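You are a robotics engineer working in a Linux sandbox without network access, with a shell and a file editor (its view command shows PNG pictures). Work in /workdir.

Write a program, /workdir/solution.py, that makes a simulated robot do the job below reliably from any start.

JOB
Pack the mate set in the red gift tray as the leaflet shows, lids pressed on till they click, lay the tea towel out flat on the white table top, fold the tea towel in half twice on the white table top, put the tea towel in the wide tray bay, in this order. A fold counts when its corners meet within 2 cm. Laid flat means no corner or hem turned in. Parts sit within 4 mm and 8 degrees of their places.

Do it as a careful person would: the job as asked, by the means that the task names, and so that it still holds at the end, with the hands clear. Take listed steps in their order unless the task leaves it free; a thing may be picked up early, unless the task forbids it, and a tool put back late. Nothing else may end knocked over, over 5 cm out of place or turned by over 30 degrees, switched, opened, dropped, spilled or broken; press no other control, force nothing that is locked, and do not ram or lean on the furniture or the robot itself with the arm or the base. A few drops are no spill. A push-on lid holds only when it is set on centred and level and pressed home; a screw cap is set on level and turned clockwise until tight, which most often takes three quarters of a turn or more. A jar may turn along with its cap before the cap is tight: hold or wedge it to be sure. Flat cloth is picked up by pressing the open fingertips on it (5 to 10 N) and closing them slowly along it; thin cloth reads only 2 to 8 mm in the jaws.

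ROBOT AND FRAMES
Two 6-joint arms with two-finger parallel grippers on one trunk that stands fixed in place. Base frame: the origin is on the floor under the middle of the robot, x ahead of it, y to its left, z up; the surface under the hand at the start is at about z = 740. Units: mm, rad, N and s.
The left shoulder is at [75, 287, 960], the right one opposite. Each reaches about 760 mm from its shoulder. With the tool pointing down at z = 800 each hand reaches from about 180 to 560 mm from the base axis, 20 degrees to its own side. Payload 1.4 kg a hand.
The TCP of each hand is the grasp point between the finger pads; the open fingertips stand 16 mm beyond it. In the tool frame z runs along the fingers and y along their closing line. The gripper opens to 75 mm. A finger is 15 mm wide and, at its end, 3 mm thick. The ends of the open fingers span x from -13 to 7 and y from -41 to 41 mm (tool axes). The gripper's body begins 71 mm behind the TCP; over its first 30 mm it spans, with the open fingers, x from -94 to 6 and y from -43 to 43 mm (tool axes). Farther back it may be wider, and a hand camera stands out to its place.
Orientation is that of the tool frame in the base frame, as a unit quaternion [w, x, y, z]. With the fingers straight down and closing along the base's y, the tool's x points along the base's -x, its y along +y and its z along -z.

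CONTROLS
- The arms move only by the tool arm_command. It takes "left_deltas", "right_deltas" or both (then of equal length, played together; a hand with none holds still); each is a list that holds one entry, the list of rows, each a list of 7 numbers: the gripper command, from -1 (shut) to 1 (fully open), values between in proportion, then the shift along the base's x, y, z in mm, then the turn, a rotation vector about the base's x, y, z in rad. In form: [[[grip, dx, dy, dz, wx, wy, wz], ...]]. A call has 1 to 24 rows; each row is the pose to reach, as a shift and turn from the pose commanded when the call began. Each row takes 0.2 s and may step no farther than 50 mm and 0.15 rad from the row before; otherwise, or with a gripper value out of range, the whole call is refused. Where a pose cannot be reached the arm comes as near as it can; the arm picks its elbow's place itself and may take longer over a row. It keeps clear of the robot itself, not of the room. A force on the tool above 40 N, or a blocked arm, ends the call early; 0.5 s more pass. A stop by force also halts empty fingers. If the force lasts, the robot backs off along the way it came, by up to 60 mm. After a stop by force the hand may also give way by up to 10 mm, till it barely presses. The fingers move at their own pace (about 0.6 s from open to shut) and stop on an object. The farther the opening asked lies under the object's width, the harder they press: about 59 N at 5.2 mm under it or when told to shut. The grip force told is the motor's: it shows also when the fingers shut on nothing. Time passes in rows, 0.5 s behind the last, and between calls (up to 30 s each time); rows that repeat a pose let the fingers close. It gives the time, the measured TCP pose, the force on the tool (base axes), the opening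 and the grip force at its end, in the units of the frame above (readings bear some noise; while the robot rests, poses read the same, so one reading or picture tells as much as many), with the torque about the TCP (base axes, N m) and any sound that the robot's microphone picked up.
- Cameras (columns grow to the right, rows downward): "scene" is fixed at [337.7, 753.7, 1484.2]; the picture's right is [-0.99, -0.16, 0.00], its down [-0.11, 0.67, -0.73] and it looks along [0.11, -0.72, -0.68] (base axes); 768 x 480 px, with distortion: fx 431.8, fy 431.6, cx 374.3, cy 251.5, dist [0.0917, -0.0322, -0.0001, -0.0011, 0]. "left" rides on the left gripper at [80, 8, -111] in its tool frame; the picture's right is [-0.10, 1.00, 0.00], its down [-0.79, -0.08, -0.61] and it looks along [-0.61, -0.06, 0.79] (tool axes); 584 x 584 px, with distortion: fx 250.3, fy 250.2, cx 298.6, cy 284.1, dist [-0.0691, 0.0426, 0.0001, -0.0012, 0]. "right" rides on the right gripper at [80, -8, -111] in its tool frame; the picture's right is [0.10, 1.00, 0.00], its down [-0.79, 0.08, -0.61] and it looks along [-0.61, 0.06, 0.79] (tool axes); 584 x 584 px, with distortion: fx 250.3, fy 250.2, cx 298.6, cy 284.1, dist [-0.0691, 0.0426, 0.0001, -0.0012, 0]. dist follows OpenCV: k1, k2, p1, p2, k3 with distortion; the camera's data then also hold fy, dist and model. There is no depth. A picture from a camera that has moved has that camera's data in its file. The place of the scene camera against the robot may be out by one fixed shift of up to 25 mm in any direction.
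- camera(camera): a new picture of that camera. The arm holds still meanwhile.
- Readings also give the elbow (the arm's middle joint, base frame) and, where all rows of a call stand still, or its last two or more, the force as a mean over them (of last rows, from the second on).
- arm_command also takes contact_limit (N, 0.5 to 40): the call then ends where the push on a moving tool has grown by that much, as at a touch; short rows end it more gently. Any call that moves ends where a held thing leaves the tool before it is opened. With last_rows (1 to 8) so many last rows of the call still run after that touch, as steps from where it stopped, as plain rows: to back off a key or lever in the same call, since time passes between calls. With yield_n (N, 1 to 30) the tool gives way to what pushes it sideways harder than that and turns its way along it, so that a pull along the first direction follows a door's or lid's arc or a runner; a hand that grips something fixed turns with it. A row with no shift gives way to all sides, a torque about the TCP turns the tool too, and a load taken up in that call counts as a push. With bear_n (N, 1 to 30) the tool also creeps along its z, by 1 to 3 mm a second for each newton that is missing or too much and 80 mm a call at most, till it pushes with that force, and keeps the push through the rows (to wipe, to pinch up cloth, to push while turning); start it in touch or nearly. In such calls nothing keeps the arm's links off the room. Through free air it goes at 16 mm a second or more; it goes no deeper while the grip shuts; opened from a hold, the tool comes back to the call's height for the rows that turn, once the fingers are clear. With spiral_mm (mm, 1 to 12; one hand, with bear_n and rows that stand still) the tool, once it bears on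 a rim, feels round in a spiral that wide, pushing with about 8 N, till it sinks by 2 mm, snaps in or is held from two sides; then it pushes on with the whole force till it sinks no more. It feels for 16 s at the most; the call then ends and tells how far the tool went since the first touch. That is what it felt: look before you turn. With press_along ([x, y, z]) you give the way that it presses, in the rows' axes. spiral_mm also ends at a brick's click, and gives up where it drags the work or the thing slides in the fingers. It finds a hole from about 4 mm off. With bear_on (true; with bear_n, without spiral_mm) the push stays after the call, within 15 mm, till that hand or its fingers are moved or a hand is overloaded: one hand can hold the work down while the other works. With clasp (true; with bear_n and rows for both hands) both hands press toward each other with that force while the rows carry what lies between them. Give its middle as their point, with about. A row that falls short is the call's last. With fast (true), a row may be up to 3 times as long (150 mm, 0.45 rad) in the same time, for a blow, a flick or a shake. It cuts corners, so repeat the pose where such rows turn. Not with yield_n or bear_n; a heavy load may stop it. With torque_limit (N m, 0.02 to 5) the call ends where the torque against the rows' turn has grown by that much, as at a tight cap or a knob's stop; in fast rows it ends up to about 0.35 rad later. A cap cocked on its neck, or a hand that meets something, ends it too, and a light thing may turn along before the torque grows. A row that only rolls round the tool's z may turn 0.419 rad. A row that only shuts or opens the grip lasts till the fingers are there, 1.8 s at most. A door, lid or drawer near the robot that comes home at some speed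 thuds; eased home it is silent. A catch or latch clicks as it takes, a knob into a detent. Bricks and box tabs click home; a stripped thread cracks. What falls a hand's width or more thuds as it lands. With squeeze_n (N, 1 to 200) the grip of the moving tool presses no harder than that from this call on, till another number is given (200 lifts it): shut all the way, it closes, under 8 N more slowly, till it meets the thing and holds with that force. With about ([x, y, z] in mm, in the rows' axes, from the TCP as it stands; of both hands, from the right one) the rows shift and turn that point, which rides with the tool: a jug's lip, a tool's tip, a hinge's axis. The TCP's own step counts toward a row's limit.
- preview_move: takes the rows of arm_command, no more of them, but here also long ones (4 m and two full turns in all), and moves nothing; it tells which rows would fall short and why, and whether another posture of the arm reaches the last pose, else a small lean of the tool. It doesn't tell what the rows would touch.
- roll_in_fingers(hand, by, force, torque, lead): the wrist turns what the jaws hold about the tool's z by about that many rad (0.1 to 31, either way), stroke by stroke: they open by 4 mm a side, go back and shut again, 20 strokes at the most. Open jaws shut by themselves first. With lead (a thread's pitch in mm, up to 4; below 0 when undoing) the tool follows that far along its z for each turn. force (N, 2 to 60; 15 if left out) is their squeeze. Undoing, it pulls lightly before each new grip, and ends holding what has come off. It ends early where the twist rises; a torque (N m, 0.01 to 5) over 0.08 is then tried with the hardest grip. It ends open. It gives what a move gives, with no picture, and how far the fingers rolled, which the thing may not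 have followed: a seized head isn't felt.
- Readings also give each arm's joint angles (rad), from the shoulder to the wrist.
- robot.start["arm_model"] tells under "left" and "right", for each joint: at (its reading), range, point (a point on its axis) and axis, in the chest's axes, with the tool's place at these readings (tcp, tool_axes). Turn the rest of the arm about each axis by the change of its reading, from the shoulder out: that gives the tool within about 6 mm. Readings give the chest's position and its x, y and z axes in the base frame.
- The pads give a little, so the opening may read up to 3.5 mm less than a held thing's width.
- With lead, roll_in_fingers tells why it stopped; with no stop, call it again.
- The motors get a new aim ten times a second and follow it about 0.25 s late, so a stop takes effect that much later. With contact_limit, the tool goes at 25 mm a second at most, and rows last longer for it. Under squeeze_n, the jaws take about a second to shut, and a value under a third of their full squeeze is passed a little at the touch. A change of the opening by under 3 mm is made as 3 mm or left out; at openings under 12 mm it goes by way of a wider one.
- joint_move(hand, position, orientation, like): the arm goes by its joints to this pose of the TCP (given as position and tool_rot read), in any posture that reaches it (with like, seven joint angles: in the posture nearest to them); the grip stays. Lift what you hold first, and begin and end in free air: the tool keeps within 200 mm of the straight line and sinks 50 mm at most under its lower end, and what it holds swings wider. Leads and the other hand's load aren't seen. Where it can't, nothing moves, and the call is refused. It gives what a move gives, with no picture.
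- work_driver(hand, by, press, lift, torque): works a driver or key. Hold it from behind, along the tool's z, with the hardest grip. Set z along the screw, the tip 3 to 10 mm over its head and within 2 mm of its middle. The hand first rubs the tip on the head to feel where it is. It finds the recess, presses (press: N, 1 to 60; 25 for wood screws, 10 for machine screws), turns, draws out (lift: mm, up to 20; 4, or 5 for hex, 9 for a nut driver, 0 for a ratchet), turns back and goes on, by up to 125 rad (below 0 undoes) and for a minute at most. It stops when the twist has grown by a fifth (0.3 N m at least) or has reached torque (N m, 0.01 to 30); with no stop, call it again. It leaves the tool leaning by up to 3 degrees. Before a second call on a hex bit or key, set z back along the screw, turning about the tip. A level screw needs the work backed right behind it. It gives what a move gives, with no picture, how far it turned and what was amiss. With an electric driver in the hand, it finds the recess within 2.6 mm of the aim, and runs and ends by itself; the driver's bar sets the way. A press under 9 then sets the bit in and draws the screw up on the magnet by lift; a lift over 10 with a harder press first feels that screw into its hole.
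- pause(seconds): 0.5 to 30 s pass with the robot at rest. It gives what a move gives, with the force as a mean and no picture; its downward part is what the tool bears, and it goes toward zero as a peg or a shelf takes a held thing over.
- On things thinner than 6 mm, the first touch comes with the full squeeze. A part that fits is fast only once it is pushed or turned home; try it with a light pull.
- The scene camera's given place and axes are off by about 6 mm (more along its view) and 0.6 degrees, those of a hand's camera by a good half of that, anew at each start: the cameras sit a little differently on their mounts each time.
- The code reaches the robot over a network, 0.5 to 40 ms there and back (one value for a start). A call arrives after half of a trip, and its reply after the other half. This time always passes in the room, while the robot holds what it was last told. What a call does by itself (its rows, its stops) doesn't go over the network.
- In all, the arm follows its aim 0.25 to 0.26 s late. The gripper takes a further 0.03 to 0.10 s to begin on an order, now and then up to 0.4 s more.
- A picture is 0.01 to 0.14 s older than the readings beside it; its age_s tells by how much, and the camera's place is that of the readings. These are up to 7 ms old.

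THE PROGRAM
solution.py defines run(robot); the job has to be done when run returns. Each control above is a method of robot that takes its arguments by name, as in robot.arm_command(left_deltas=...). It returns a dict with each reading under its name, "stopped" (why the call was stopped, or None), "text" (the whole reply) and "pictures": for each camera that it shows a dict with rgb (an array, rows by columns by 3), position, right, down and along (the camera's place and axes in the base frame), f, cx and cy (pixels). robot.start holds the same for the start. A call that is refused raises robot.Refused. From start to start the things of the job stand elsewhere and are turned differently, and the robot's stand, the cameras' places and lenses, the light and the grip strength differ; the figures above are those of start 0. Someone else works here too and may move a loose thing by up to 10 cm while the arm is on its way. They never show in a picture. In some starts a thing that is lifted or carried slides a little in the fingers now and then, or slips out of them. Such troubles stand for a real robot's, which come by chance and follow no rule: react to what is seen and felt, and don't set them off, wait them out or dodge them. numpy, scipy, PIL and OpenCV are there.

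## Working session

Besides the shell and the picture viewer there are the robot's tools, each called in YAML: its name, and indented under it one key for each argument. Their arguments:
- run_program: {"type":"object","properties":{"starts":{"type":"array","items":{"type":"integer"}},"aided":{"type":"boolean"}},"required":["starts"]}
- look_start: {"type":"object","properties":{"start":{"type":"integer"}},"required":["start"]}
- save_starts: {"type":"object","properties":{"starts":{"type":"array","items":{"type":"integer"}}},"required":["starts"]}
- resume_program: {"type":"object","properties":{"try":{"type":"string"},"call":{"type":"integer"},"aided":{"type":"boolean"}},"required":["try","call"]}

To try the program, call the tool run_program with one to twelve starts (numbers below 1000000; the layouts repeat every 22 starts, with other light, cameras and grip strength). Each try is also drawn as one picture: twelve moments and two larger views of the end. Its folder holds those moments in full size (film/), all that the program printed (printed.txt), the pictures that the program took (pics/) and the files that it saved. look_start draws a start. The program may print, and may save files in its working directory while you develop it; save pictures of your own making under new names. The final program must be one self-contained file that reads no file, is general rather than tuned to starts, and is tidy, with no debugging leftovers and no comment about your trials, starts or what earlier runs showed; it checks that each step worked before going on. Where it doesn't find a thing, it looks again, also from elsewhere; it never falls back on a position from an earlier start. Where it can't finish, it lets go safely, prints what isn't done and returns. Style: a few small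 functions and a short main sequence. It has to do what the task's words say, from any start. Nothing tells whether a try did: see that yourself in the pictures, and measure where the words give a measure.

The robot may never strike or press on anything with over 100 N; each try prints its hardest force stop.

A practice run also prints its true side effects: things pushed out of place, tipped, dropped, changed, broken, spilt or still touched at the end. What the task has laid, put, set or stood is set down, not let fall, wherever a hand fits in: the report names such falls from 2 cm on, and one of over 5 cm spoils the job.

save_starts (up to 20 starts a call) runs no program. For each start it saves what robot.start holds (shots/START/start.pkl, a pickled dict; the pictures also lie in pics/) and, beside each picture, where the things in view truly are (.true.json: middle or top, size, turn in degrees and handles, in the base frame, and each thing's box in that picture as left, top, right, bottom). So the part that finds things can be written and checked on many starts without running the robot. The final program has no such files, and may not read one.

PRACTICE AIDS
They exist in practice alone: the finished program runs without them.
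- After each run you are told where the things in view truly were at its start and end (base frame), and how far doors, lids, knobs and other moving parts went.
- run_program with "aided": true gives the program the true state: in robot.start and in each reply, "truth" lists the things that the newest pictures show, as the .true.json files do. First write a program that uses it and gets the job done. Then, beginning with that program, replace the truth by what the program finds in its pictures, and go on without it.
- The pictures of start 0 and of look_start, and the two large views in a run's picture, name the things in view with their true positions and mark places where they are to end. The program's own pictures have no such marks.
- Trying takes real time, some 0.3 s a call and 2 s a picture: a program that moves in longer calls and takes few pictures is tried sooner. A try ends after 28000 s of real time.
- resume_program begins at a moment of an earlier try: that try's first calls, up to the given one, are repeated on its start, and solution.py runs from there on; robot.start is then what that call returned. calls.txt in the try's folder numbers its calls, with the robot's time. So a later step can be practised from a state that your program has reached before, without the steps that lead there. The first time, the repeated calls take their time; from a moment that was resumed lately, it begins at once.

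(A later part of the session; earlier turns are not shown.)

```bash
cd /workdir; cat src/hands.py
```

```text
# ---------------------------------------------------------------- handling cloth

def tip_at(point, frame):
    """The hand's pose with its fingertips at this point."""
    return point - frame @ [7 * np.clip(-12 * frame[2, 0], -1, 1), 0, 16], frame


def tips(arm):
    return 2 * arm.point - tip_at(arm.point, arm.frame)[0]


def yaw_of(frame):
    return wrap(heading(frame[:, 1]) - 90)


def pinch_pose(arm, point, yaw, leeway=10):
    """The point, or else the nearest that can be reached, with a steep frame near this yaw that has level fingertips."""
    best = np.clip((point[0] - 480) / 4, 0, 16) * np.cos(np.radians(yaw))
    options = sorted(product(range(-leeway, leeway + 1, 10), range(-36, 61, 4)), key=lambda pair: abs(pair[0]) + abs(pair[1] - best))
    for shift in range(0, 80, 8):
        spot = np.maximum(point + shift * unit(at([390, point[1]], point[2]) - point), [205, -1000, 0])
        for swing, tilt in options:
            poses = [tip_at(at(spot, TABLE + z), facing(yaw + swing, tilt)) for z in (0, 60)]
            if all(arm.reaches(*pose, 0.04) and off_base(pose) > 0 for pose in poses):
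                return spot, poses[0][1]
    raise Trouble(f"the {arm.name} hand cannot reach the towel")


def sweep(paths, frames, step=30.0, within=12.0):
    """Takes the fingertips along these points; the hands lean away from the given frames only as reach demands."""
    def pose(arm, point):
        return tip_at(point, arm.leaned(tip_at(point, frames[arm])[0], frames[arm]))

    return travel({arm: [pose(arm, np.maximum(point, [195, -1000, 0])) for point in points] for arm, points in paths.items()}, step, within)


def towel_view(bench, arm, pose):
    """A picture from this pose of the open hand, without the packed half of the tray."""
    arm.gap = 75
    move(arm, pose[0], arm.leaned(*pose), step=45, within=25)
    view = View(arm)
    view.hide(placed(bench.tray, [(x, y, z) for x in (-150, 150) for y in (-212, -40) for z in (0, 100)]))
    hide_board(view)  #D
    return view


def look_down(bench, arm, point, frame, height=165):
    """A close picture of a place on the table, from a hand that stands much as it will when it grips there."""
    return towel_view(bench, arm, (at(point, CLOTH) - frame @ [35, 0, height], frame))


def pinch(spots, gap, push=7):
    """Presses the open fingertips on the cloth, closes them along it and lifts a little. Tells whether they hold it."""
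    def rows(heights):
        return {arm: [tip_at(at(point, floor[arm] + z), frame) for z in heights] for arm, (point, frame) in spots.items()}

    floor = {arm: TABLE for arm in spots}
    for arm in spots:
        arm.gap = gap
    travel(rows([80, 25]), 40, 4)
    play(rows([16, 8, 3, 2, 2, 2]), pushes=[0, 0, 0, 2, 4, 5])
    floor = {arm: tips(arm)[2] for arm in spots}
    say('floor', [round(z - TABLE, 1) for z in floor.values()])  #D
    for _ in range(3):
        gaps = [step for step in range(70, 12, -5) if step < min(arm.opening for arm in spots) - 3] + [0] * 5
        if not play(rows([0] * len(gaps)), {arm: gaps for arm in spots}, push)["stopped"]:
            break
    play(rows([0, 0, 6, 12, 12]), pushes=[3, 0, 0, 0, 0])
    say('held', [(arm.opening, arm.grip) for arm in spots])  #D
    return has_cloth(*spots)


def has_cloth(*arms):
    return all(arm.gap < 9 and 0.7 < arm.opening < 22 and arm.grip > 1.5 for arm in arms)


def raise_hands(arms):
    """Draws the hands up from the table, round the robot's base plate."""
    sweep({arm: [np.maximum(tips(arm) + z * UP, [x, -1000, 0]) for x, z in ((215, 35), (262, 70), (280, 130))] for arm in arms},
          {arm: arm.frame for arm in arms}, 25, 40)


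def release(arms, gap=50):
    """Opens the fingers just over the table and draws them up out of the cloth."""
    frames = {arm: facing(yaw_of(arm.frame)) for arm in arms}
    if any(tips(arm)[2] > TABLE + 45 for arm in arms):
        sweep({arm: [at(tips(arm), TABLE + 20)] for arm in arms}, frames)
    fingers({arm: max(gap, arm.gap) for arm in arms})
    raise_hands(arms)


def park(arm):
    move(arm, np.array([330, 500 * arm.side, 990.0]), facing(15 * arm.side, 5), step=45, within=50)


def overview(bench, stacked=False):
    """The open corners and the green points of the towel, from four pictures of the left hand."""
    park(bench.right)
    corners, green = [], []
    for x, y in ((280, 400), (390, 400), (370, 110), (270, 90)):
        view = towel_view(bench, bench.left, (np.array([x, bench.right_edge + y, 1020]), facing(0, 6)))
        corners += [(length(pose[0] - view.eye[0]), pose) for pose in corners_in(view, stacked)]
        green.append(green_points(view))
    distinct = []
    for _, pose in sorted(corners, key=lambda entry: entry[0]):
        distinct += [] if corner_near(distinct, pose[0], 30) else [pose]
    say('corners', [c[0][:2].round() for c in distinct])  #D
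    return distinct, np.vstack(green)


# ---------------------------------------------------------------- laying the towel out

CORNER_GRIP = np.array([29.0, 12.0, 0.0])
NEAR_EDGE = 208.0


def flat_corners(corners):
    """Near right, near left, far right and far left corner, if the towel lies flat in front of the robot; else None."""
    for first in corners:
        places = placed(first, [[0, 0, 0], [TOWEL[0], 0, 0], [0, TOWEL[1], 0], [*TOWEL, 0]])
        four = [corner_near(corners, place, 70) for place in places]
        if first[1][1, 0] > 0.95 and first[1][0, 1] > 0 and all(four):
            misses = pdist([pose[0][:2] for pose in four]) - pdist(places)
            say('flat misses', misses)  #D
            if np.abs(misses).max() < 20:
                return four
    return None


def extremes(points):
    return points[list(np.unravel_index(cdist(points, points).argmax(), (len(points),) * 2))]


def ends_to_lift(corners, green, last):
    """The ends of what is most likely a long edge, rather far from the x at which the hands last let go."""
    options = [(500, extremes(green))]
    for pose in corners:
        ends = placed(pose, [[20, 0, 0], [TOWEL[0] - 20, 0, 0]])
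        if other := corner_near(corners, ends[1], 90):
            ends[1], doubt = placed(other, [20, 0, 0]), 0
        else:
            nearest = green[length(green - placed(pose, [TOWEL[0] + 20, -30, 0])).argmin()]
            ends[1], doubt = nearest, 50 + 0.6 * length(nearest - ends[1])
        options.append((doubt - 0.4 * abs(ends[:, 0].mean() - last), ends))
    return sorted(min(options, key=lambda option: option[0])[1], key=lambda end: end @ toward(60))


def take_end(bench, arm, end, along, inward=None):
    """Pinches the corner, or else the outermost stripes, at one end of an edge. Returns the yaw for holding it, or None."""
    inward = along if inward is None else inward
    for attempt in range(3):
        yaw = heading(-along * arm.side) - 90
        view = look_down(bench, arm, end + 25 * inward, pinch_pose(arm, end + 15 * inward, yaw, 90)[1])
        green = green_points(view)
        corner = corner_near(corners_in(view), end, 60)
        green = green[green[:, 1] > bench.right_edge - 40]
        if corner and corner[1][:, 0] @ along > 0.7:
            yaw, gap = heading(-corner[1][:, 0] * arm.side) - 90, 40 + 5 * attempt
            point = placed(corner, CORNER_GRIP + [4 * attempt, 3 * attempt, 0])
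        elif len(green):
            outermost, gap = green[length(green - end + 60 * inward).argmin()], 46 + 6 * attempt
            point = green[length(green - outermost) < 38].mean(0) + 9 * attempt * inward
        else:
            return None
        point, frame = pinch_pose(arm, point, yaw, 90)
        say('take_end', arm.name, bool(corner), point, round(yaw), round(yaw_of(frame)), gap)  #D
        if pinch({arm: (point, frame)}, gap):
            return float(np.clip(wrap(yaw_of(frame) - yaw), -90, 90))
        release([arm])
    return None


def stretch(bench, frames):
    """Lifts the towel and draws the hands apart until it is taut. Returns the y of each hand, or None after a slip."""
    left, right = bench.left, bench.right
    start, span = bench.right_edge + 45, length(tips(left) - tips(right))
    raise_hands(frames)
    for wanted in np.arange(max(span - 25, 270), 580, 20):
        sweep({right: [[400, start, 960]], left: [[400, start + wanted, 960]]}, frames, within=40)
        span = tips(left)[1] - tips(right)[1]
        say('stretch', round(wanted), round(span))  #D
        if not has_cloth(left, right):
            return None
        if 9 < wanted - span < 40:
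            break
    return {right: start, left: start + span - 6}


def draw(sides, frames, way, step=25):
    """Takes both hands side by side along a way of (x, height over the table)."""
    sweep({arm: [[x, y, TABLE + z] for x, z in way] for arm, y in sides.items()}, frames, step)


def smooth_out(arms):
    """Opens the fingers along the cloth, so that the outer ones draw the pinched corners flat."""
    starts = {arm: (tips(arm), arm.frame) for arm in arms}
    play({arm: [tip_at(at(point, TABLE + z), frame) for z in (5, 2, 2, 2)] for arm, (point, frame) in starts.items()}, pushes=[0, 1, 2, 2])
    gaps = np.linspace(12, 56, 6)
    play({arm: [tip_at(tips(arm) + [0, arm.side * gap / 2, 0], arm.frame) for gap in gaps] for arm in arms}, {arm: gaps for arm in arms}, 2)
    ease(*arms)


def taut_way(size, drag):
    """The way that lays a hanging cloth down taut: distances still to go, and heights. Its free edge slides by `drag`."""
    return [(size * left + drag * share, max(size * height, 10)) for left, share, height in (
        (1, 1, 1.06), (0.9, 1, 0.99), (0.73, 0.8, 0.9), (0.37, 0.5, 0.6), (0.135, 0.25, 0.3), (0.04, 0.1, 0.13), (0, 0, 0))]


def shake(arms, swing, count):
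    """Shakes the hands to and fro."""
    rows = {arm.name + "_deltas": [[[-1.0, x, 0, 0, 0, 0, 0] for x in [swing, -swing] * count + [0] * 5]] for arm in arms}
    reply = arms[0].robot.arm_command(**rows, fast=True)
    for arm in arms:
        arm.read(reply)
    say('shake', swing, reply['stopped'], [arm.opening for arm in arms])  #D


def lay_out(bench, yaws, away):
    """Lets the towel hang from both hands and draws it down onto the table, away from the robot or toward it."""
    frames = {arm: facing(yaw, 16 * away * np.cos(np.radians(yaw))) for arm, yaw in yaws.items()}
    if sides := stretch(bench, frames):
        along_hem = TOWEL[1] < sides[bench.left] - sides[bench.right] < TOWEL[0]
        inset = 10 if along_hem else 40
        end, sign = (NEAR_EDGE + TOWEL[1] - inset, -1) if away else (NEAR_EDGE + inset, 1)
        way = [(end + sign * distance, height) for distance, height in
               (taut_way(TOWEL[1] - 10, 20) if away else [(355, 360), (333, 315), (215, 205), (100, 103), (25, 35), (10, 20), (0, 10)])]
        draw(sides, frames, [(380, 410)] * 4)
        scene('hang')  #D
        for swing in V['swings']:
            shake(list(frames), swing, 5)
            scene(f'shaken {swing}')  #D
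        draw(sides, frames, [(way[0][0], 410), way[0], way[0]])
        if V['film']:
            scene('way')
            for w in way[1:5]: draw(sides, frames, [w]); scene('way')
        else:
            draw(sides, frames, way[1:5])
        draw(sides, {arm: pinch_pose(arm, at([end, sides[arm]], CLOTH), yaw)[1] for arm, yaw in yaws.items()}, way[5:])
        scene('lay')  #D
        if along_hem and all(abs(yaw) < 35 for yaw in yaws.values()):
            smooth_out(list(frames))
    release(list(frames))


def take_heap(bench, green):
    """Takes a heap by its near end and by the stripes on its flank. Returns the yaws for holding it."""
    left, right = bench.left, bench.right
    near, far = sorted(extremes(green), key=lambda end: end[0])
    along = unit(far - near)
    across = np.cross(UP, along)
    for attempt in range(3):
        look_down(bench, right, near + 180 * along - 70 * across, facing(80))
        c = corners() + bench.d
        point, frame = pinch_pose(right, at(c[2], CLOTH) - 26 * along + (14 + 8 * attempt) * across, heading(along) + 90, 30)
        say('take_end', 'right', False, point, 0, round(yaw_of(frame)), 44)
        if pinch({right: (point, frame)}, 44):
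            break
        release([right])
    else:
        return {right: None}
    yaws = {right: 0}
    sweep({right: [tips(right) + [0, -20, 25], at(tips(right) + [10, -130, 0], TABLE + 80)]}, {right: facing(60, 10)})
    look_down(bench, left, near + 60 * along, facing(0, -10))
    point, frame = pinch_pose(left, at(corners()[3] + bench.d, CLOTH) + 62 * along + 8 * across, heading(-along) - 90, 90)
    say('take_end', 'left', False, point, 0, round(yaw_of(frame)), 44)
    yaws[left] = float(np.clip(wrap(yaw_of(frame) - heading(-along) + 90), -90, 90)) if pinch({left: (point, frame)}, 44) else None
    return yaws


def make_room(right, target):
    """Swings the right hand, with its corner, round the place that the left hand is going to."""
    offset = at(tips(right) - target, 0)
    if offset[1] > -250:
        side = np.sign(offset[0])
        goal = target + [side * min(abs(offset[0]), np.sqrt(max(length(offset) ** 2 - 290 ** 2, 0))), -290, 0]
        raise_hands([right])
        sweep({right: [at([np.clip(goal[0], 290, 480), goal[1]], TABLE + 90)]}, {right: right.frame})


def spread(bench):
    """Lifts and lays the towel until it lies flat. Returns its corners."""
    left, right = bench.left, bench.right
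    last = NEAR_EDGE
    for attempt in range(V['lays'] + 1):
        TAG[0] = 'T overview'  #D
        corners, green = overview(bench)
        if four := true_flat(bench, attempt == V['lays']):
            return four
        if attempt == V['lays']: break  #D
        if len(green) < 30:
            raise Trouble("the towel is not to be seen")
        park(left)
        TAG[0] = 'T end'  #D
        if attempt == 0:
            yaws, away = take_heap(bench, green), False
        else:
            first, second = ends_to_lift(corners, green, last)
            yaws, away = {right: take_end(bench, right, first, unit(second - first))}, np.cross(second - first, green.mean(0) - first)[2] > 0
            if yaws[right] is not None:
                make_room(right, second)
                yaws[left] = take_end(bench, left, second, unit(first - second))
        if None in yaws.values():
            release([right])
        else:
            lay_out(bench, yaws, away)
            last = NEAR_EDGE + TOWEL[1] * away
    raise Trouble("the towel does not lie flat")
```

```bash
cd /workdir; cat src/fold.py src/x13.py src/exp.py src/debug.py
```

```text
# ---------------------------------------------------------------- folding the towel

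def along_hem(first, second):
    """The pose of a corner, turned so that its long edge points at the other corner."""
    swing = heading(second[0] - first[0]) - heading(first[1][:, 0])
    return first[0], about(2, np.radians(swing)) @ first[1]


def crease_poses(arms, span, tilt, middle, yaw):
    """Poses of the hands at both ends of a crease. They lean apart, and about the crease as far as reach demands."""
    poses = {}
    for arm in arms:
        point, frame = middle + arm.side * span / 2 * toward(yaw), facing(yaw, -arm.side * tilt)
        options = [tip_at(point, turn(toward(yaw) * np.radians(lean)) @ frame) for lean in sorted(range(-75, 76, 3), key=abs)]
        fits = (pose for pose in options if arm.reaches(*pose, 0.03) and off_base(pose) > 0)
        poses[arm] = next(fits, None) or tip_at(point, arm.leaned(options[0][0], frame))
    return poses


def carry(arms, span, tilt, way, step):
    """Takes a crease along a way of (middle, yaw)."""
    poses = [crease_poses(arms, span, tilt, *stop) for stop in way]
    return travel({arm: [pose[arm] for pose in poses] for arm in arms}, step, 12)


def fold_way(start, start_yaw, end, yaw, size, drag):
    """The way up into the hang, and the way down onto the table with the crease leading. A size below 0 leads away."""
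    back, size = toward(yaw - 90) * np.sign(size), abs(size)
    down = [(at(end, TABLE + height) + distance * back, yaw) for distance, height in taut_way(size, drag)]
    top, middle = TABLE + size + 25, at([400, end[1]], 0)
    up = [(at(start + (middle - start) * share, TABLE + size * rise), start_yaw + (yaw - start_yaw) * share)
          for share, rise in ((0, 0.25), (0.15, 0.6), (0.5, 1.0))]
    return up + [(at(middle, top), yaw), (at(down[0][0], top), yaw), down[0]], down[1:]


def aim(bench, arm, corner, spot, yaw, look, height=CLOTH):
    """A spot of the towel, after a close look at the dots round it."""
    point = placed(corner, look)
    TAG[0] = 'T fold aim'  #D
    return by_dots(look_down(bench, arm, point, pinch_pose(arm, point, yaw)[1]), corner, spot, height) or corner


def crease(bench, spots, tilt, end, yaw, size, drag):
    """Lifts the pinched towel and draws it down doubled."""
    arms, ends = list(spots), {arm: tips(arm) for arm in spots}
    line = ends[bench.left] - ends[bench.right]
    up, down = fold_way(sum(ends.values()) / 2, heading(line), end, yaw, size, drag)
    carry(arms, length(line) - 2, tilt, up + up[-1:] * 2, 20)
    scene('fold hang')  #D
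    carry(arms, length(line) - 2, tilt, down, 15)
    scene('fold laid')  #D
    fingers({arm: 46 for arm in arms})
    lead = toward(yaw + 90) * np.sign(size)
    travel({arm: [(arm.point + 14 * lead + 15 * UP, arm.frame), (arm.point + 14 * lead + 60 * UP, arm.frame)] for arm in arms}, 15, 30)
    travel({arm: [(arm.point + 70 * arm.side * toward(yaw) + 60 * UP, arm.frame)] for arm in arms}, 30, 30)


def first_fold(bench, four):
    """Lifts the towel by the middles of its short edges and draws it down doubled, aslant."""
    left, right = bench.left, bench.right
    middle = TOWEL[1] / 2 + 2
    park(left)
    spots = {}
    for arm, two, inset in ((right, four[:2], 95), (left, four[1::-1], 45)):
        corner = aim(bench, arm, along_hem(*two), [15, middle, 0], 90, [inset, middle, 0])
        spots[arm] = pinch_pose(arm, placed(corner, [15, middle, 0]), 90 + wrap(heading(corner[1][:, 0]) - 90, 180))
    say('MID', [s[0] for s in spots.values()])  #D
    if pinch(spots, 44):
        TAG[0] = 'T pinched'; View(left); View(right)  #D
        crease(bench, spots, 0, np.array([378, max(175, bench.right_edge + 210), 0]) + 86 * toward(20), 110, -172, 35)
    else:
        release([left, right])

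def rel(): c = corners(); return (c - c.mean(0)).round().astype(int).tolist()
def strip_pose(b):
    R = b.right; cs = report(b, 'fold1'); c = corners() + b.d; c = c[np.argsort(c[:, 1])]
    two = [corner_near([k for k in cs if k[1][0, 1] > 0], e.mean(0), 40) or (at(e.mean(0), CLOTH), about(2, np.pi / 2) @ about(0, np.pi)) for e in (c[:2], c[2:])]
    pose = along_hem(*two); TAG[0] = 'T fold aim'
    return by_dots(look_down(b, R, placed(pose, [230, 70, 0]), facing(20)), pose, [230, 85, 0], CLOTH + 4) or pose
def second(b, gap, push):
    L, R = b.left, b.right; pose = strip_pose(b); before = corners()
    yaw = wrap(heading(pose[1][:, 1]), 180); mid = placed(pose, [230, 86, 0]); span = 122
    high = crease_poses([L, R], span + 60, 24, mid + 130 * UP, yaw)
    travel({L: [(high[L][0] + [0, 120, 0], high[L][1])], R: [high[R]]}, 40, 20); travel({L: [high[L]]}, 30, 20)
    spots = {a: (mid + a.side * span / 2 * toward(yaw), facing(yaw, -a.side * 24)) for a in (R, L)}
    ok = pinch(spots, gap, push); TAG[0] = 'T pinched'; View(R); View(L); say('MID2', gap, push, mid, yaw, R.opening, L.opening, (corners() - before)[:, :2].tolist())
    crease(b, spots, 24, np.array([310, 110, 0.]), 85, 230, 25); report(b, 'fold2')
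    return np.array([310, 110, CLOTH])
def transport(b, p, lean):
    R = b.right; TAG[0] = 'T packet'; look_down(b, R, p + [60, 0, 0], facing(85)); c = corners().mean(0) + b.d
    u = toward(-5); p = p + u * ((c - p) @ u - 228) + 18 * u
    f = turn(toward(85) * np.radians(-lean)) @ facing(85); R.gap = 44; low = tip_at(p, f)[0] + (22 * np.sin(np.radians(lean)) + 1) * UP; rows = lambda ys: {R: [(low + y * u + z * UP, f) for y, z in ys]}
    travel(rows([(-20, 70), (-25, 12)]), 30, 4); play(rows([(-25, 3), (-22, 0), (-15, 0), (-5, 0), (5, 0), (12, 0), (12, 0)]), pushes=[0, 1, 1, 1, 1, 1, 1])
    TAG[0] = 'T scooped'; View(R)
    g = np.r_[np.linspace(40, 12, 6), [0] * 5]; k = np.radians(lean)
    play(rows([(12 - (44 - w) / 2 * np.cos(k) * 0.5, -(44 - w) / 2 * np.sin(k) * 0.8) for w in np.maximum(g, 12)]), {R: g})
    if R.opening > 25: fingers({R: 0})
    say('MID3', R.opening, R.grip); View(R); say('RESULT pinched', rel())
    t = tips(R); F = {R: facing(90)}; sweep({R: [t + [25, 0, 60]]}, {R: f}, 20); sweep({R: [t + [120, 0, 200], t + [130, -20, 275]]}, F, 20)
    bay = placed(b.tray, BAY); way = [[bay[0] + 112 - d, bay[1], TABLE + 8 + h] for d, h in taut_way(215, 20)]
    sweep({R: [[380, bay[1] + 60, 1030], at(way[0], 1030), way[0], way[0]]}, F, 20); scene('bay hang'); say('RESULT bayhang', rel())
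    sweep({R: way[1:4]}, F, 15); sweep({R: way[4:]}, {R: about(1, np.radians(20)) @ F[R]}, 15)
    fingers({R: 36}); release([R], 36); TAG[0] = 'T bay'; look_down(b, R, bay, facing(0), 230); c = corners()
    say('RESULT bay', rel(), TRUTH['tea towel']['top_z'], c.mean(0) + b.d - bay)
def main(robot):
    b = fresh(robot); N = [0, 1, 2, 3, 4, 5, 6, 7, 8, 10, 11, 12].index(start_no())
    V.update(swings=[(24, 60), (60,), (40,)][N % 3], film=N in (0, 1, 8, 10), lays=4); say('variant', V)
    four = spread(b); scene('flat')
    first_fold(b, four)
    p = second(b, *[(72, 16), (62, 12)][N % 2])
    transport(b, p, 30)

class Desk: pass
V = dict(lays=4)
def fresh(robot):
    L, R = Arm(robot, 'left'), Arm(robot, 'right')
    TAG[0] = 'cal'; say('start', start_no())
    b = Desk(); b.left, b.right = L, R
    b.tray = calibrate(R)
    move(R, [330, -580, 1000], facing(-30, 10))
    calibrate(L, b.tray)
    b.d = b.tray[0] - at(TRUTH['red gift tray']['centre'], TABLE)
    b.right_edge = max(b.tray[0][1] + 212 + 50, -70)
    return b
def true_poses(b):
    c = corners() + b.d * [1, 1, 0]; out = []
    for k in range(4):
        u, v = unit(at(c[[1, 0, 3, 2][k] if LONG01 else [3, 2, 1, 0][k]] - c[k], 0)), at(c[[3, 2, 1, 0][k] if LONG01 else [1, 0, 3, 2][k]] - c[k], 0)
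        w = UP * np.sign(np.cross(u, v)[2]); out.append((at(c[k], CLOTH), np.c_[u, np.cross(w, u), w]))
    return out
LONG01 = True
def true_flat(b, anyway):
    c = corners(); ideal = np.array([[0, 0], [465, 0], [465, 349], [0, 349]])
    miss = pdist(c[:, :2]) - pdist(ideal); say('flat misses', miss.round(), c[:, 2], TRUTH['tea towel']['lies_open'])
    if np.abs(miss).max() < (40 if anyway else 13) and (anyway or c[:, 2].max() < 752) and TRUTH['tea towel']['lies_open'] > 0.93:
        P = sorted(true_poses(b), key=lambda p: p[0][0]); return sorted(P[:2], key=lambda p: p[0][1]) + sorted(P[2:], key=lambda p: p[0][1])
def report(b, tag):
    TAG[0] = f'T {tag} overview'; cs, g = overview(b, True); park(b.left); c = corners()
    say('RESULT', tag, *[(c[i] - c[j]).round() for i, j in ((0, 3), (1, 2), (0, 1), (3, 2))], TRUTH['tea towel']['top_z']); return cs


import pickle, time, traceback
np.set_printoptions(precision=1, suppress=True, linewidth=200)
LOG = open("log.txt", "w")
PICS = []
FITS = []
SCORE = [0, 0]
TRUTH = {}
T0 = time.time()
def say(*a):
    print(*a, file=LOG, flush=True)
def note(reply, rows, first, options):
    for arm, poses in rows.items():
        p, R = poses[min(first + 23, len(poses) - 1)]
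        say(f"  t{reply['time_s']:.1f} r{time.time()-T0:.0f} {arm.name[0]} n{len(poses)}", p, 'e', arm.point - p, np.degrees(turn_vector(arm.frame @ R.T)), 'F', arm.force, 'op', arm.opening, options or '', reply['stopped'] or '')
    extra = [l for l in reply['text'].split('\n') if not l.startswith(('left_', 'right_', 'chest', 'time_s')) and 'joints allow' not in l]
    extra = [l[:110] for l in extra if 'stops so far' not in l]
    if extra: say('    >>', extra)
TAG = ['']
def keep(reply, name, arm=None, tag=''):
    tag = tag or TAG[0]; del FITS[:]
    p = reply['pictures'][name]
    for t in reply.get('truth') or []: TRUTH[t['name']] = t
    PICS.append(dict(cam=name, tag=tag, taken=reply.get('taken'), pic={k: (cv2.imencode('.png', np.array(p[k]))[1] if k == 'rgb' else p[k]) for k in p.keys()}, truth=reply.get('truth'),
        arm=arm and {k: v for k, v in arm.__dict__.items() if k != 'robot'}))
    t = TRUTH.get('tea towel')
    say('PIC', len(PICS) - 1, name, tag, *((np.array(t['own_corners']).astype(int).tolist(), t['lies_open'], t['top_z']) if t and (tag.startswith('T') or name == 'scene') else ()))
def shot(robot, name, arm=None, tag='T'):
    keep(robot.camera(camera=name), name, arm, tag)
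def corners():
    return np.array(TRUTH['tea towel']['own_corners'])
def run(robot):
    ROBOT.append(robot)
    try:
        main(robot)
    except Exception:
        say(traceback.format_exc()); print(traceback.format_exc()[-150:])
    pickle.dump(PICS, open('log.pkl', 'wb'))
NAMES = {("tin", "green"): "green yerba tin", ("tin", "pink"): "pink sugar tin", ("tin", "orange"): "orange coffee tin", ("cup", "cup"): "wooden mate cup",
         ("lid", "green"): "green tin lid", ("lid", "pink"): "pink tin lid", ("lid", "orange"): "orange tin lid", "straw": "steel drinking straw"}
def true_miss(key):
    if NAMES[key] not in TRUTH: return ''
    t, tr = TRUTH[NAMES[key]], TRUTH['red gift tray']
    P = at(tr['centre'], 740), about(2, np.radians(wrap(tr['yaw'], 90)))
    goal = STRAW_SEAT[0] if key == 'straw' else at(RINGS[key[1]], SEAT_HEIGHTS[key[0]] + HEIGHTS[key[0]] / 2)
    return f"TRUE {placed(P, goal) - t['centre']} tilt {t['tilt']} tray {tr['centre'][:2]} {tr['yaw']}"
SCENES = np.array([[338, 754, 1484], [236, 1400, 1979], [-519, 797, 2226], [156, -425, 1776], [208, -835, 1928], [-326, 812, 2268], [331, 1068, 1771], [42, -158, 2112], [104, 756, 1421], [116, 385, 1684], [344, 506, 1565], [246, 730, 1453], [-216, 669, 1892], [68, 250, 2211], [-287, 766, 2322], [-362, -1708, 2275], [163, 761, 1502], [169, -710, 1705], [14, 1080, 1592], [42, -868, 2013], [-100, -1410, 1892], [262, -1164, 1674], [230, 790, 1944], [-216, 1721, 2261], [68, 263, 1856], [169, -256, 1815], [301, -577, 1696], [211, -574, 1701], [310, 1028, 1818], [230, -591, 1612], [183, -901, 1413], [209, 607, 1507], [78, 858, 1632], [-60, 1000, 2182], [78, -877, 1955], [-503, 854, 2146], [-17, 392, 1730], [175, 710, 1536], [-796, -2533, 1814], [73, 913, 1107]])
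ROBOT = []
def start_no():
    return int(length(SCENES - ROBOT[0].start['pictures']['scene']['position']).argmin())
def scene(tag):
    shot(ROBOT[0], 'scene', None, tag)
def hide_board(view):
    for n in ('green tin lid', 'green yerba tin'):
        if n in TRUTH: view.hide(np.vstack([circle(TRUTH[n]['centre'] + np.array([0, 0, z]), 55) for z in ((-10, 15) if 'lid' in n else (-45, 45))]))
```

```bash
cd /workdir; cat src/tray.py src/parts.py
```

```text
# ---------------------------------------------------------------- the tray, and the arms' errors

TRAY_HALF = np.array([150.0, 212.5, 0.0])
TRAY_CORNERS = TRAY_HALF * [[1, 1, 0], [-1, 1, 0], [-1, -1, 0], [1, -1, 0]]
TRAY_FLOOR, TRAY_RIM, RING_TOP, CLIP_TOP = 5.0, 30.5, 26.2, 32.8
RINGS = {"green": (95, -82), "pink": (95, -166), "orange": (5, -82), "cup": (5, -166)}
RING_SIZE = 33.2, 28.2
CLIPS = [(-90, -90.2), (-90, -165.2)]
TRAY_LOOKS = {"right": [(-70, 0, 250, 0, 0), (-30, 20, 230, -85, 0), (-50, 10, 230, -30, 10), (-20, -40, 220, 35, 12),
                        (-10, -20, 260, 5, 15)],
              "left": [(-30, 250, 220, -75, 22), (-50, 200, 210, -50, 20), (30, 210, 190, -100, 22), (0, 160, 220, -75, 20),
                       (20, 280, 240, -85, 30)]}
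BAY = np.array([0.0, 89.0, TRAY_FLOOR])


def tray_red(view):
    return (view.r - view.g > 0.55) & (view.g - view.b < 0.22) & (view.g - view.b > -0.4) & (view.free > 0)


def tray_sides(eye, layer):
    """The tray's silhouette: the foot of the sides that face the eye, the rim of the others."""
    curves = []
    for start, end in zip(TRAY_CORNERS, np.roll(TRAY_CORNERS, -1, 0)):
        middle = (start + end) / 2
        height = 1 if (eye - middle) @ middle > 0 else TRAY_RIM
        curves.append((line(start, end, 42)[1:-1] + height * UP, layer))
    return curves


def tray_outline(view, eye):
    bright, red = view.rgb[..., 1] * 1.5, view.r - view.g
    curves = tray_sides(eye, red)
    for ring in RINGS.values():
        front, top = heading(eye[:2] - ring), at(ring, RING_TOP)
        curves += [(circle(top, RING_SIZE[0]), bright), (circle(top, RING_SIZE[1])[::-1], bright),
                   (circle(at(ring, TRAY_FLOOR), RING_SIZE[0], front - 60, front + 60, 10), -red)]
    for clip in CLIPS:
        for side in (1, -1):
            for start, end in (([15.8, -1.5], [15.8, 1.5]), ([12, 4.2], [9, 4.2]), ([9, -4.2], [12, -4.2])):
                curves.append((at(clip, CLIP_TOP) + side * line(at(start, 0), at(end, 0), 2), bright))
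    return curves


def find_tray(view, near, least=0.65):
    """The tray's pose from a picture that shows most of it within a hand's length of this point, or None."""
    steps = np.arange(-400, 401, 5.0)
    spots = np.stack(np.meshgrid(steps, steps, [0], indexing="ij"), -1)[:, :, 0]
    red = sample((tray_red(view) - 0.4) * view.free, view.project(at(near, TABLE + 25) + spots)).astype(np.float32)
    best = []
    for yaw in np.radians(np.arange(-24, 25, 4)):
        beyond = (np.abs(spots[26:-26, 26:-26] @ about(2, yaw)) - TRAY_HALF)[..., :2].max(-1)
        score = cv2.matchTemplate(red, np.float32(np.where(beyond < 0, 1, -1.0 * (beyond < 35))), cv2.TM_CCORR)
        best.append((score.max(), yaw, steps[54 + np.array(np.unravel_index(score.argmax(), score.shape))]))
    _, yaw, shift = max(best, key=lambda entry: entry[0])
    spread, smooth = [30, 30, 20, 5, 5, 5], cv2.blur(np.float32(tray_red(view)), (5, 5))
    guess = at(near[:2] + shift, TABLE), about(2, yaw)
    guess, _ = fit([view], lambda _, eye: tray_sides(eye, smooth), guess, spread, (24, 12))
    pose, share = fit([view], tray_outline, guess, spread, (10, 6, 3, 2))
    return pose if share > least else None


def finger_outline(view, _):
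    dark, curves = -2 * view.rgb[..., 0], []
    for side in (1, -1):
        inside, outside = finger_edges(side, view.arm.opening)
        for points in (line(*inside[::-1], 12), line(*outside[:2], 10)[1:-1], line(*outside[1:], 8)[1:]):
            curves.append((points[::-side], dark))
    return curves


def calibrate_camera(arm, views):
    """Finds the camera's place from where it sees the fingers, and its white from the table."""
    shifts, whites = [], []
    for view in views:
        free, view.free = view.free, np.ones_like(view.free)
        pose, share = fit([view], finger_outline, view.hand, [4, 4, 4, 0.5, 0.5, 0.5], (10, 4, 2))
        view.free = free
        shifts += [placed(undone(view.hand), pose[0])] * int(1 + 10 * share ** 4)
        pale = view.rgb[(view.rgb.max(2) < 1.22 * view.rgb.min(2)) & (free > 0) & (view.rgb.max(2) < 1.3)]
        whites.append(pale[pale[:, 1] > np.percentile(pale[:, 1], 50)])
    arm.lens_shift = arm.lens_shift - np.median(shifts, 0)
    arm.white = arm.white * np.median(np.vstack(whites), 0)


def calibrate_arm(arm, sightings, tray):
    """Finds the arm's errors, and the tray's pose unless given, from (joint angles, tray as the camera saw it)."""
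    spread = np.r_[np.radians([1, 1, 1, 3, 3, 3]), 10, 10, 10, np.radians([0.4] * 3)]

    def tray_for(x):
        return tray or (at(x[12:14] * 300, TABLE), about(2, x[14] / 10))

    def misses(x):
        return np.array([(placed(joined(arm.eye(q, x[:12] * spread), seen), TRAY_CORNERS)
                          - placed(tray_for(x), TRAY_CORNERS)).ravel() for q, seen in sightings])

    x, scatter = np.zeros(15), np.full((len(sightings), 1), 10.0)
    for _ in range(4):
        x = least_squares(lambda x: np.r_[(misses(x) / scatter).ravel(), x], x).x
        scatter = 2.5 + (misses(x) ** 2).mean(1, keepdims=True) / 2.5
    arm.errors = x[:12] * spread
    return tray_for(x), np.abs(misses(x)).max(1)


def look_from(arm, point, yaw, tilt):
    move(arm, point, arm.leaned(point, facing(yaw, tilt)), step=45, within=30)
    return View(arm)


def calibrate(arm, tray=None):
    """Looks at the tray from several sides and learns the arm's errors from it. Returns the tray's pose."""
    centre = tray[0] if tray else np.array([330.0, -340.0, TABLE])
    views, sightings = [], []
    for *offset, yaw, tilt in TRAY_LOOKS[arm.name] * 2:
        views.append(look_from(arm, centre + offset, yaw, tilt))
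        seen = find_tray(views[-1], centre)
        say('tray', seen and seen[0], FITS[-1][1].sum() if FITS else '')  #D
        if seen:
            sightings.append((views[-1].q, joined(undone(views[-1].eye), seen)))
            centre = calibrate_arm(arm, sightings, tray)[0][0]
        if len(sightings) == 4:
            calibrate_camera(arm, views)
            found, misses = calibrate_arm(arm, sightings, tray)
            say('cal', found[0], np.degrees(arm.errors[:6]), arm.errors[6:9], arm.lens_shift, misses)  #D
            return found
    raise Trouble(f"the {arm.name} camera does not find the tray")


# ---------------------------------------------------------------- the mate set

BOARD_TOP = TABLE + 6
RADIUS = 27.5
HEIGHTS = {"tin": 85.0, "cup": 79.0, "lid": 16.0}
LABEL_EDGES = np.array([2.4, 11.3, 16.7, 74.6])
CUP_PROFILE = np.array([[1.0, 6, 14, 24, 36, 50, 62, 72], [22.3, 24.3, 26.2, 26.5, 26.7, 26.5, 24.1, 24.4]])
CUP_RIM = np.array([73.9, 23.8, 78.9, 20.2])
TINTS = {"green": (-1, 1, 0), "pink": (0, -2, 2), "orange": (0.5, 0.5, -1), "cup": (-1.2, 0.8, -1)}


def paint(view, colour):
    """How much each pixel looks like this colour of the set, from 0 to 1."""
    red, yellow = view.r - view.g, view.g - view.b
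    if colour == "green":
        return ramp(-red, 0.0, 0.45) * ramp(yellow, 0, 0.2)
    if colour == "pink":
        return ramp(-yellow - 0.25 * red, -0.01, 0.13) * ramp(red, 0.1, 0.3)
    if colour == "cup":
        return ramp(-view.g, 0.95, 1.25) * ramp(yellow, 0.05, 0.3) * ramp(red, 0.1, 0.3) * ramp(-view.r, 0.5, 0.8)
    return ramp(red, 0.28, 0.48) * ramp(yellow, 0.05, 0.3) * np.maximum(ramp(view.r, -0.9, -0.5), ramp(yellow, 0.8, 1.1))


def flanks(heights, radii, eye):
    """Where the silhouette of a turned shape touches it: the angle from the eye's side, and both curves."""
    off = np.arccos(np.clip((radii - np.gradient(radii, heights) * (heights - eye[2])) / length(eye[:2]), -1, 1))
    angles = np.arctan2(eye[1], eye[0]) + np.array([off, -off])
    right, left = np.dstack([radii * np.cos(angles), radii * np.sin(angles), [heights] * 2])
    return np.degrees(off), [right, left[::-1]]


def part_outline(kind, colour):
    def outline(view, eye):
        layer, front = view.tint(TINTS[colour]), heading(eye)

        def arc(height, radius, half, middle=front):
            return circle(height * UP, radius, middle - half, middle + half, 16)

        if kind == "tin":
            off, curves = flanks(np.linspace(20, 70, 14), np.full(14, RADIUS), eye)
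            curves += [arc(height, RADIUS, 0.85 * off[0])[::(-1) ** k] for k, height in enumerate(LABEL_EDGES)]
        elif kind == "lid":
            off = np.degrees(np.arccos(min(1, RADIUS / length(eye[:2]))))
            curves = [arc(-1.2, 27.7, off), *(arc(15.6, 27.2, 90 - off / 2, front + side * (90 + off / 2)) for side in (1, -1))]
            layer = view.tint((2, -2, 0)) if colour == "orange" else layer
            return [(points, layer) for points in curves] + [(arc(15.6, 27.2, 0.8 * off), view.g)]
        else:
            heights = np.linspace(1, 70, 24)
            radii = CubicSpline(*CUP_PROFILE)(heights)
            off, curves = flanks(heights, radii, eye)
            curves += [arc(heights[0], radii[0], off[0]), arc(*CUP_RIM[:2], 55)[::-1]]
            return [(points, layer) for points in curves] + [(circle(CUP_RIM[2] * UP, CUP_RIM[3]), -view.g)]
        return [(points, layer) for points in curves]

    return outline


def spot(view, kind, colour, near, reach):
    """The pose of an upright part that stands within reach of a point, or None."""
    steps = np.arange(-reach, reach + 1, 4.0)
    spots = at(near, BOARD_TOP) + np.stack(np.meshgrid(steps, steps, [0]), -1).reshape(-1, 3)
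    front = unit((view.eye[0] - spots) * [1, 1, 0])
    axes = np.stack([front, np.cross(UP, front), 0 * front + UP], 1)
    if kind == "lid":
        inside = np.vstack([circle(16 * UP, 20, 0, 315, 8), circle(6 * UP, 26, -40, 40, 3), [[0, 0, 16]]])
        outside = np.vstack([circle(16 * UP, 38, 90, 270, 7), circle(0 * UP, 38, -60, 60, 5)])
    else:
        inside = np.vstack([circle(height * UP, 24, -55, 55, 3) for height in (9, 25, 58, 68)])
        outside = [[0, y, z] for y in (-38, 38) for z in (20, 40, 60)] + [[42, -15, 0], [42, 15, 0], [-40, 0, 90]]
    layer = (paint(view, colour) - 0.3) * view.free
    score = [sample(layer, view.project(spots[:, None] + np.array(points) @ axes)).mean(1) for points in (inside, outside)]
    score, peaks = score[0] - score[1], []
    while len(peaks) < 3 and score.max() > 0.3:
        apart = length(spots - spots[score.argmax()])
        peaks.append(spots[(score > score.max() - 0.08) & (apart < 25)].mean(0))
        score[apart < 40] = 0
    middle, pose, share = HEIGHTS[kind] / 2 * UP, None, 0
    for lean in [np.zeros(3), *circle(0, 0.18, 0, 300, 6)]:
        for peak in peaks:
            if share < 0.8:
                guess = peak + middle - turn(lean) @ middle, turn(lean)
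                found = settle(view, kind, colour, guess, [10, 10, 1.5, 4, 4, 0])
                if found[1] > share and found[0][1][2, 2] > 0.95 and abs(found[0][0][2] - BOARD_TOP) < 12:
                    pose, share = found
    SCORE[:] = len(peaks), share  #D
    return pose if share > 0.5 else None


def settle(view, kind, colour, guess, spread):
    """The best fit of a part near a guess of its pose, and the share of its outline that was found."""
    scale = 1000 / length(guess[0] - view.eye[0])
    return max((fit([view], part_outline(kind, colour), guess, spread, [*np.round(scale * np.array(first)), 3, 2])
                for first in ([1], [2, 1], [3.5, 2, 1])), key=lambda found: found[1])


def grounds(view):
    """How much each pixel looks like the board, and like the tray rather than its red gleam on steel."""
    red = cv2.morphologyEx(view.r - view.g, cv2.MORPH_OPEN, np.ones((5, 5)))
    return ramp(view.g - view.b, 0.05, 0.45), ramp(red, 0.25, 1.1)


def straw_outline(view, eye):
    """The straw lies along its x, with the bulb at the positive end."""
    across, layer = unit(np.cross(eye, [1, 0, 0])) * np.sign(eye[2]), -np.maximum(*grounds(view))
    angles = np.radians(np.linspace(-125, 125, 22))[:, None]
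    bulb = [66.5, 0, 0] + 11 * np.cos(angles) * [1, 0, 0] + 6.7 * np.sin(angles) * across
    return [(line([-74, 0, 0], [52, 0, 0], 24)[::side] - side * 3.6 * across, layer) for side in (1, -1)] + [(bulb, layer)]


def spot_straw(view, near, reach):
    """The pose of the straw if it lies within reach of a point and at about that height, or None."""
    steps = np.arange(-reach - 100, reach + 101, 2.0)
    spots = np.stack(np.meshgrid(steps, steps, [0], indexing="ij"), -1)[:, :, 0]
    layers = [np.float32(sample((0.4 - layer) * view.free, view.project(near + spots))) for layer in grounds(view)]
    inner, best = spots[reach // 2:-(reach // 2), reach // 2:-(reach // 2)], []
    for yaw in np.radians(np.arange(0, 360, 3)):
        x, y = np.moveaxis((inner @ about(2, yaw))[..., :2], 2, 0)
        beyond = np.minimum(np.hypot(np.maximum(np.abs(x) - 74, 0), y) - 3.5, np.hypot(np.maximum(np.abs(x - 66) - 4, 0), y) - 7)
        inside, *sides = (np.float32(mask / mask.sum()) for mask in (beyond < 0, *((np.abs(beyond - 5) < 3) & (side * y > 0) for side in (1, -1))))
        for layer in layers:
            score = np.minimum(*(cv2.matchTemplate(layer, inside - side, cv2.TM_CCORR) for side in sides))
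            best.append((score.max(), yaw, steps[50 + np.array(np.unravel_index(score.argmax(), score.shape))]))
    best.sort(key=lambda entry: -entry[0])
    fits = [(*fit([view], straw_outline, (near + at(shift, 0), about(2, yaw + flip * np.pi)), [6, 6, 0.3, 0, 0.3, 4]), flip)
            for _, yaw, shift in best[:2] for flip in (0, 1)]
    pose, share, _ = max(fits, key=lambda found: found[1] - 0.1 * found[2])
    SCORE[:] = round(float(best[0][0]), 2), round(float(share), 2)  #D
    return pose if share > (0.3 if reach < 100 else 0.5) and best[0][0] > 0.25 else None
```

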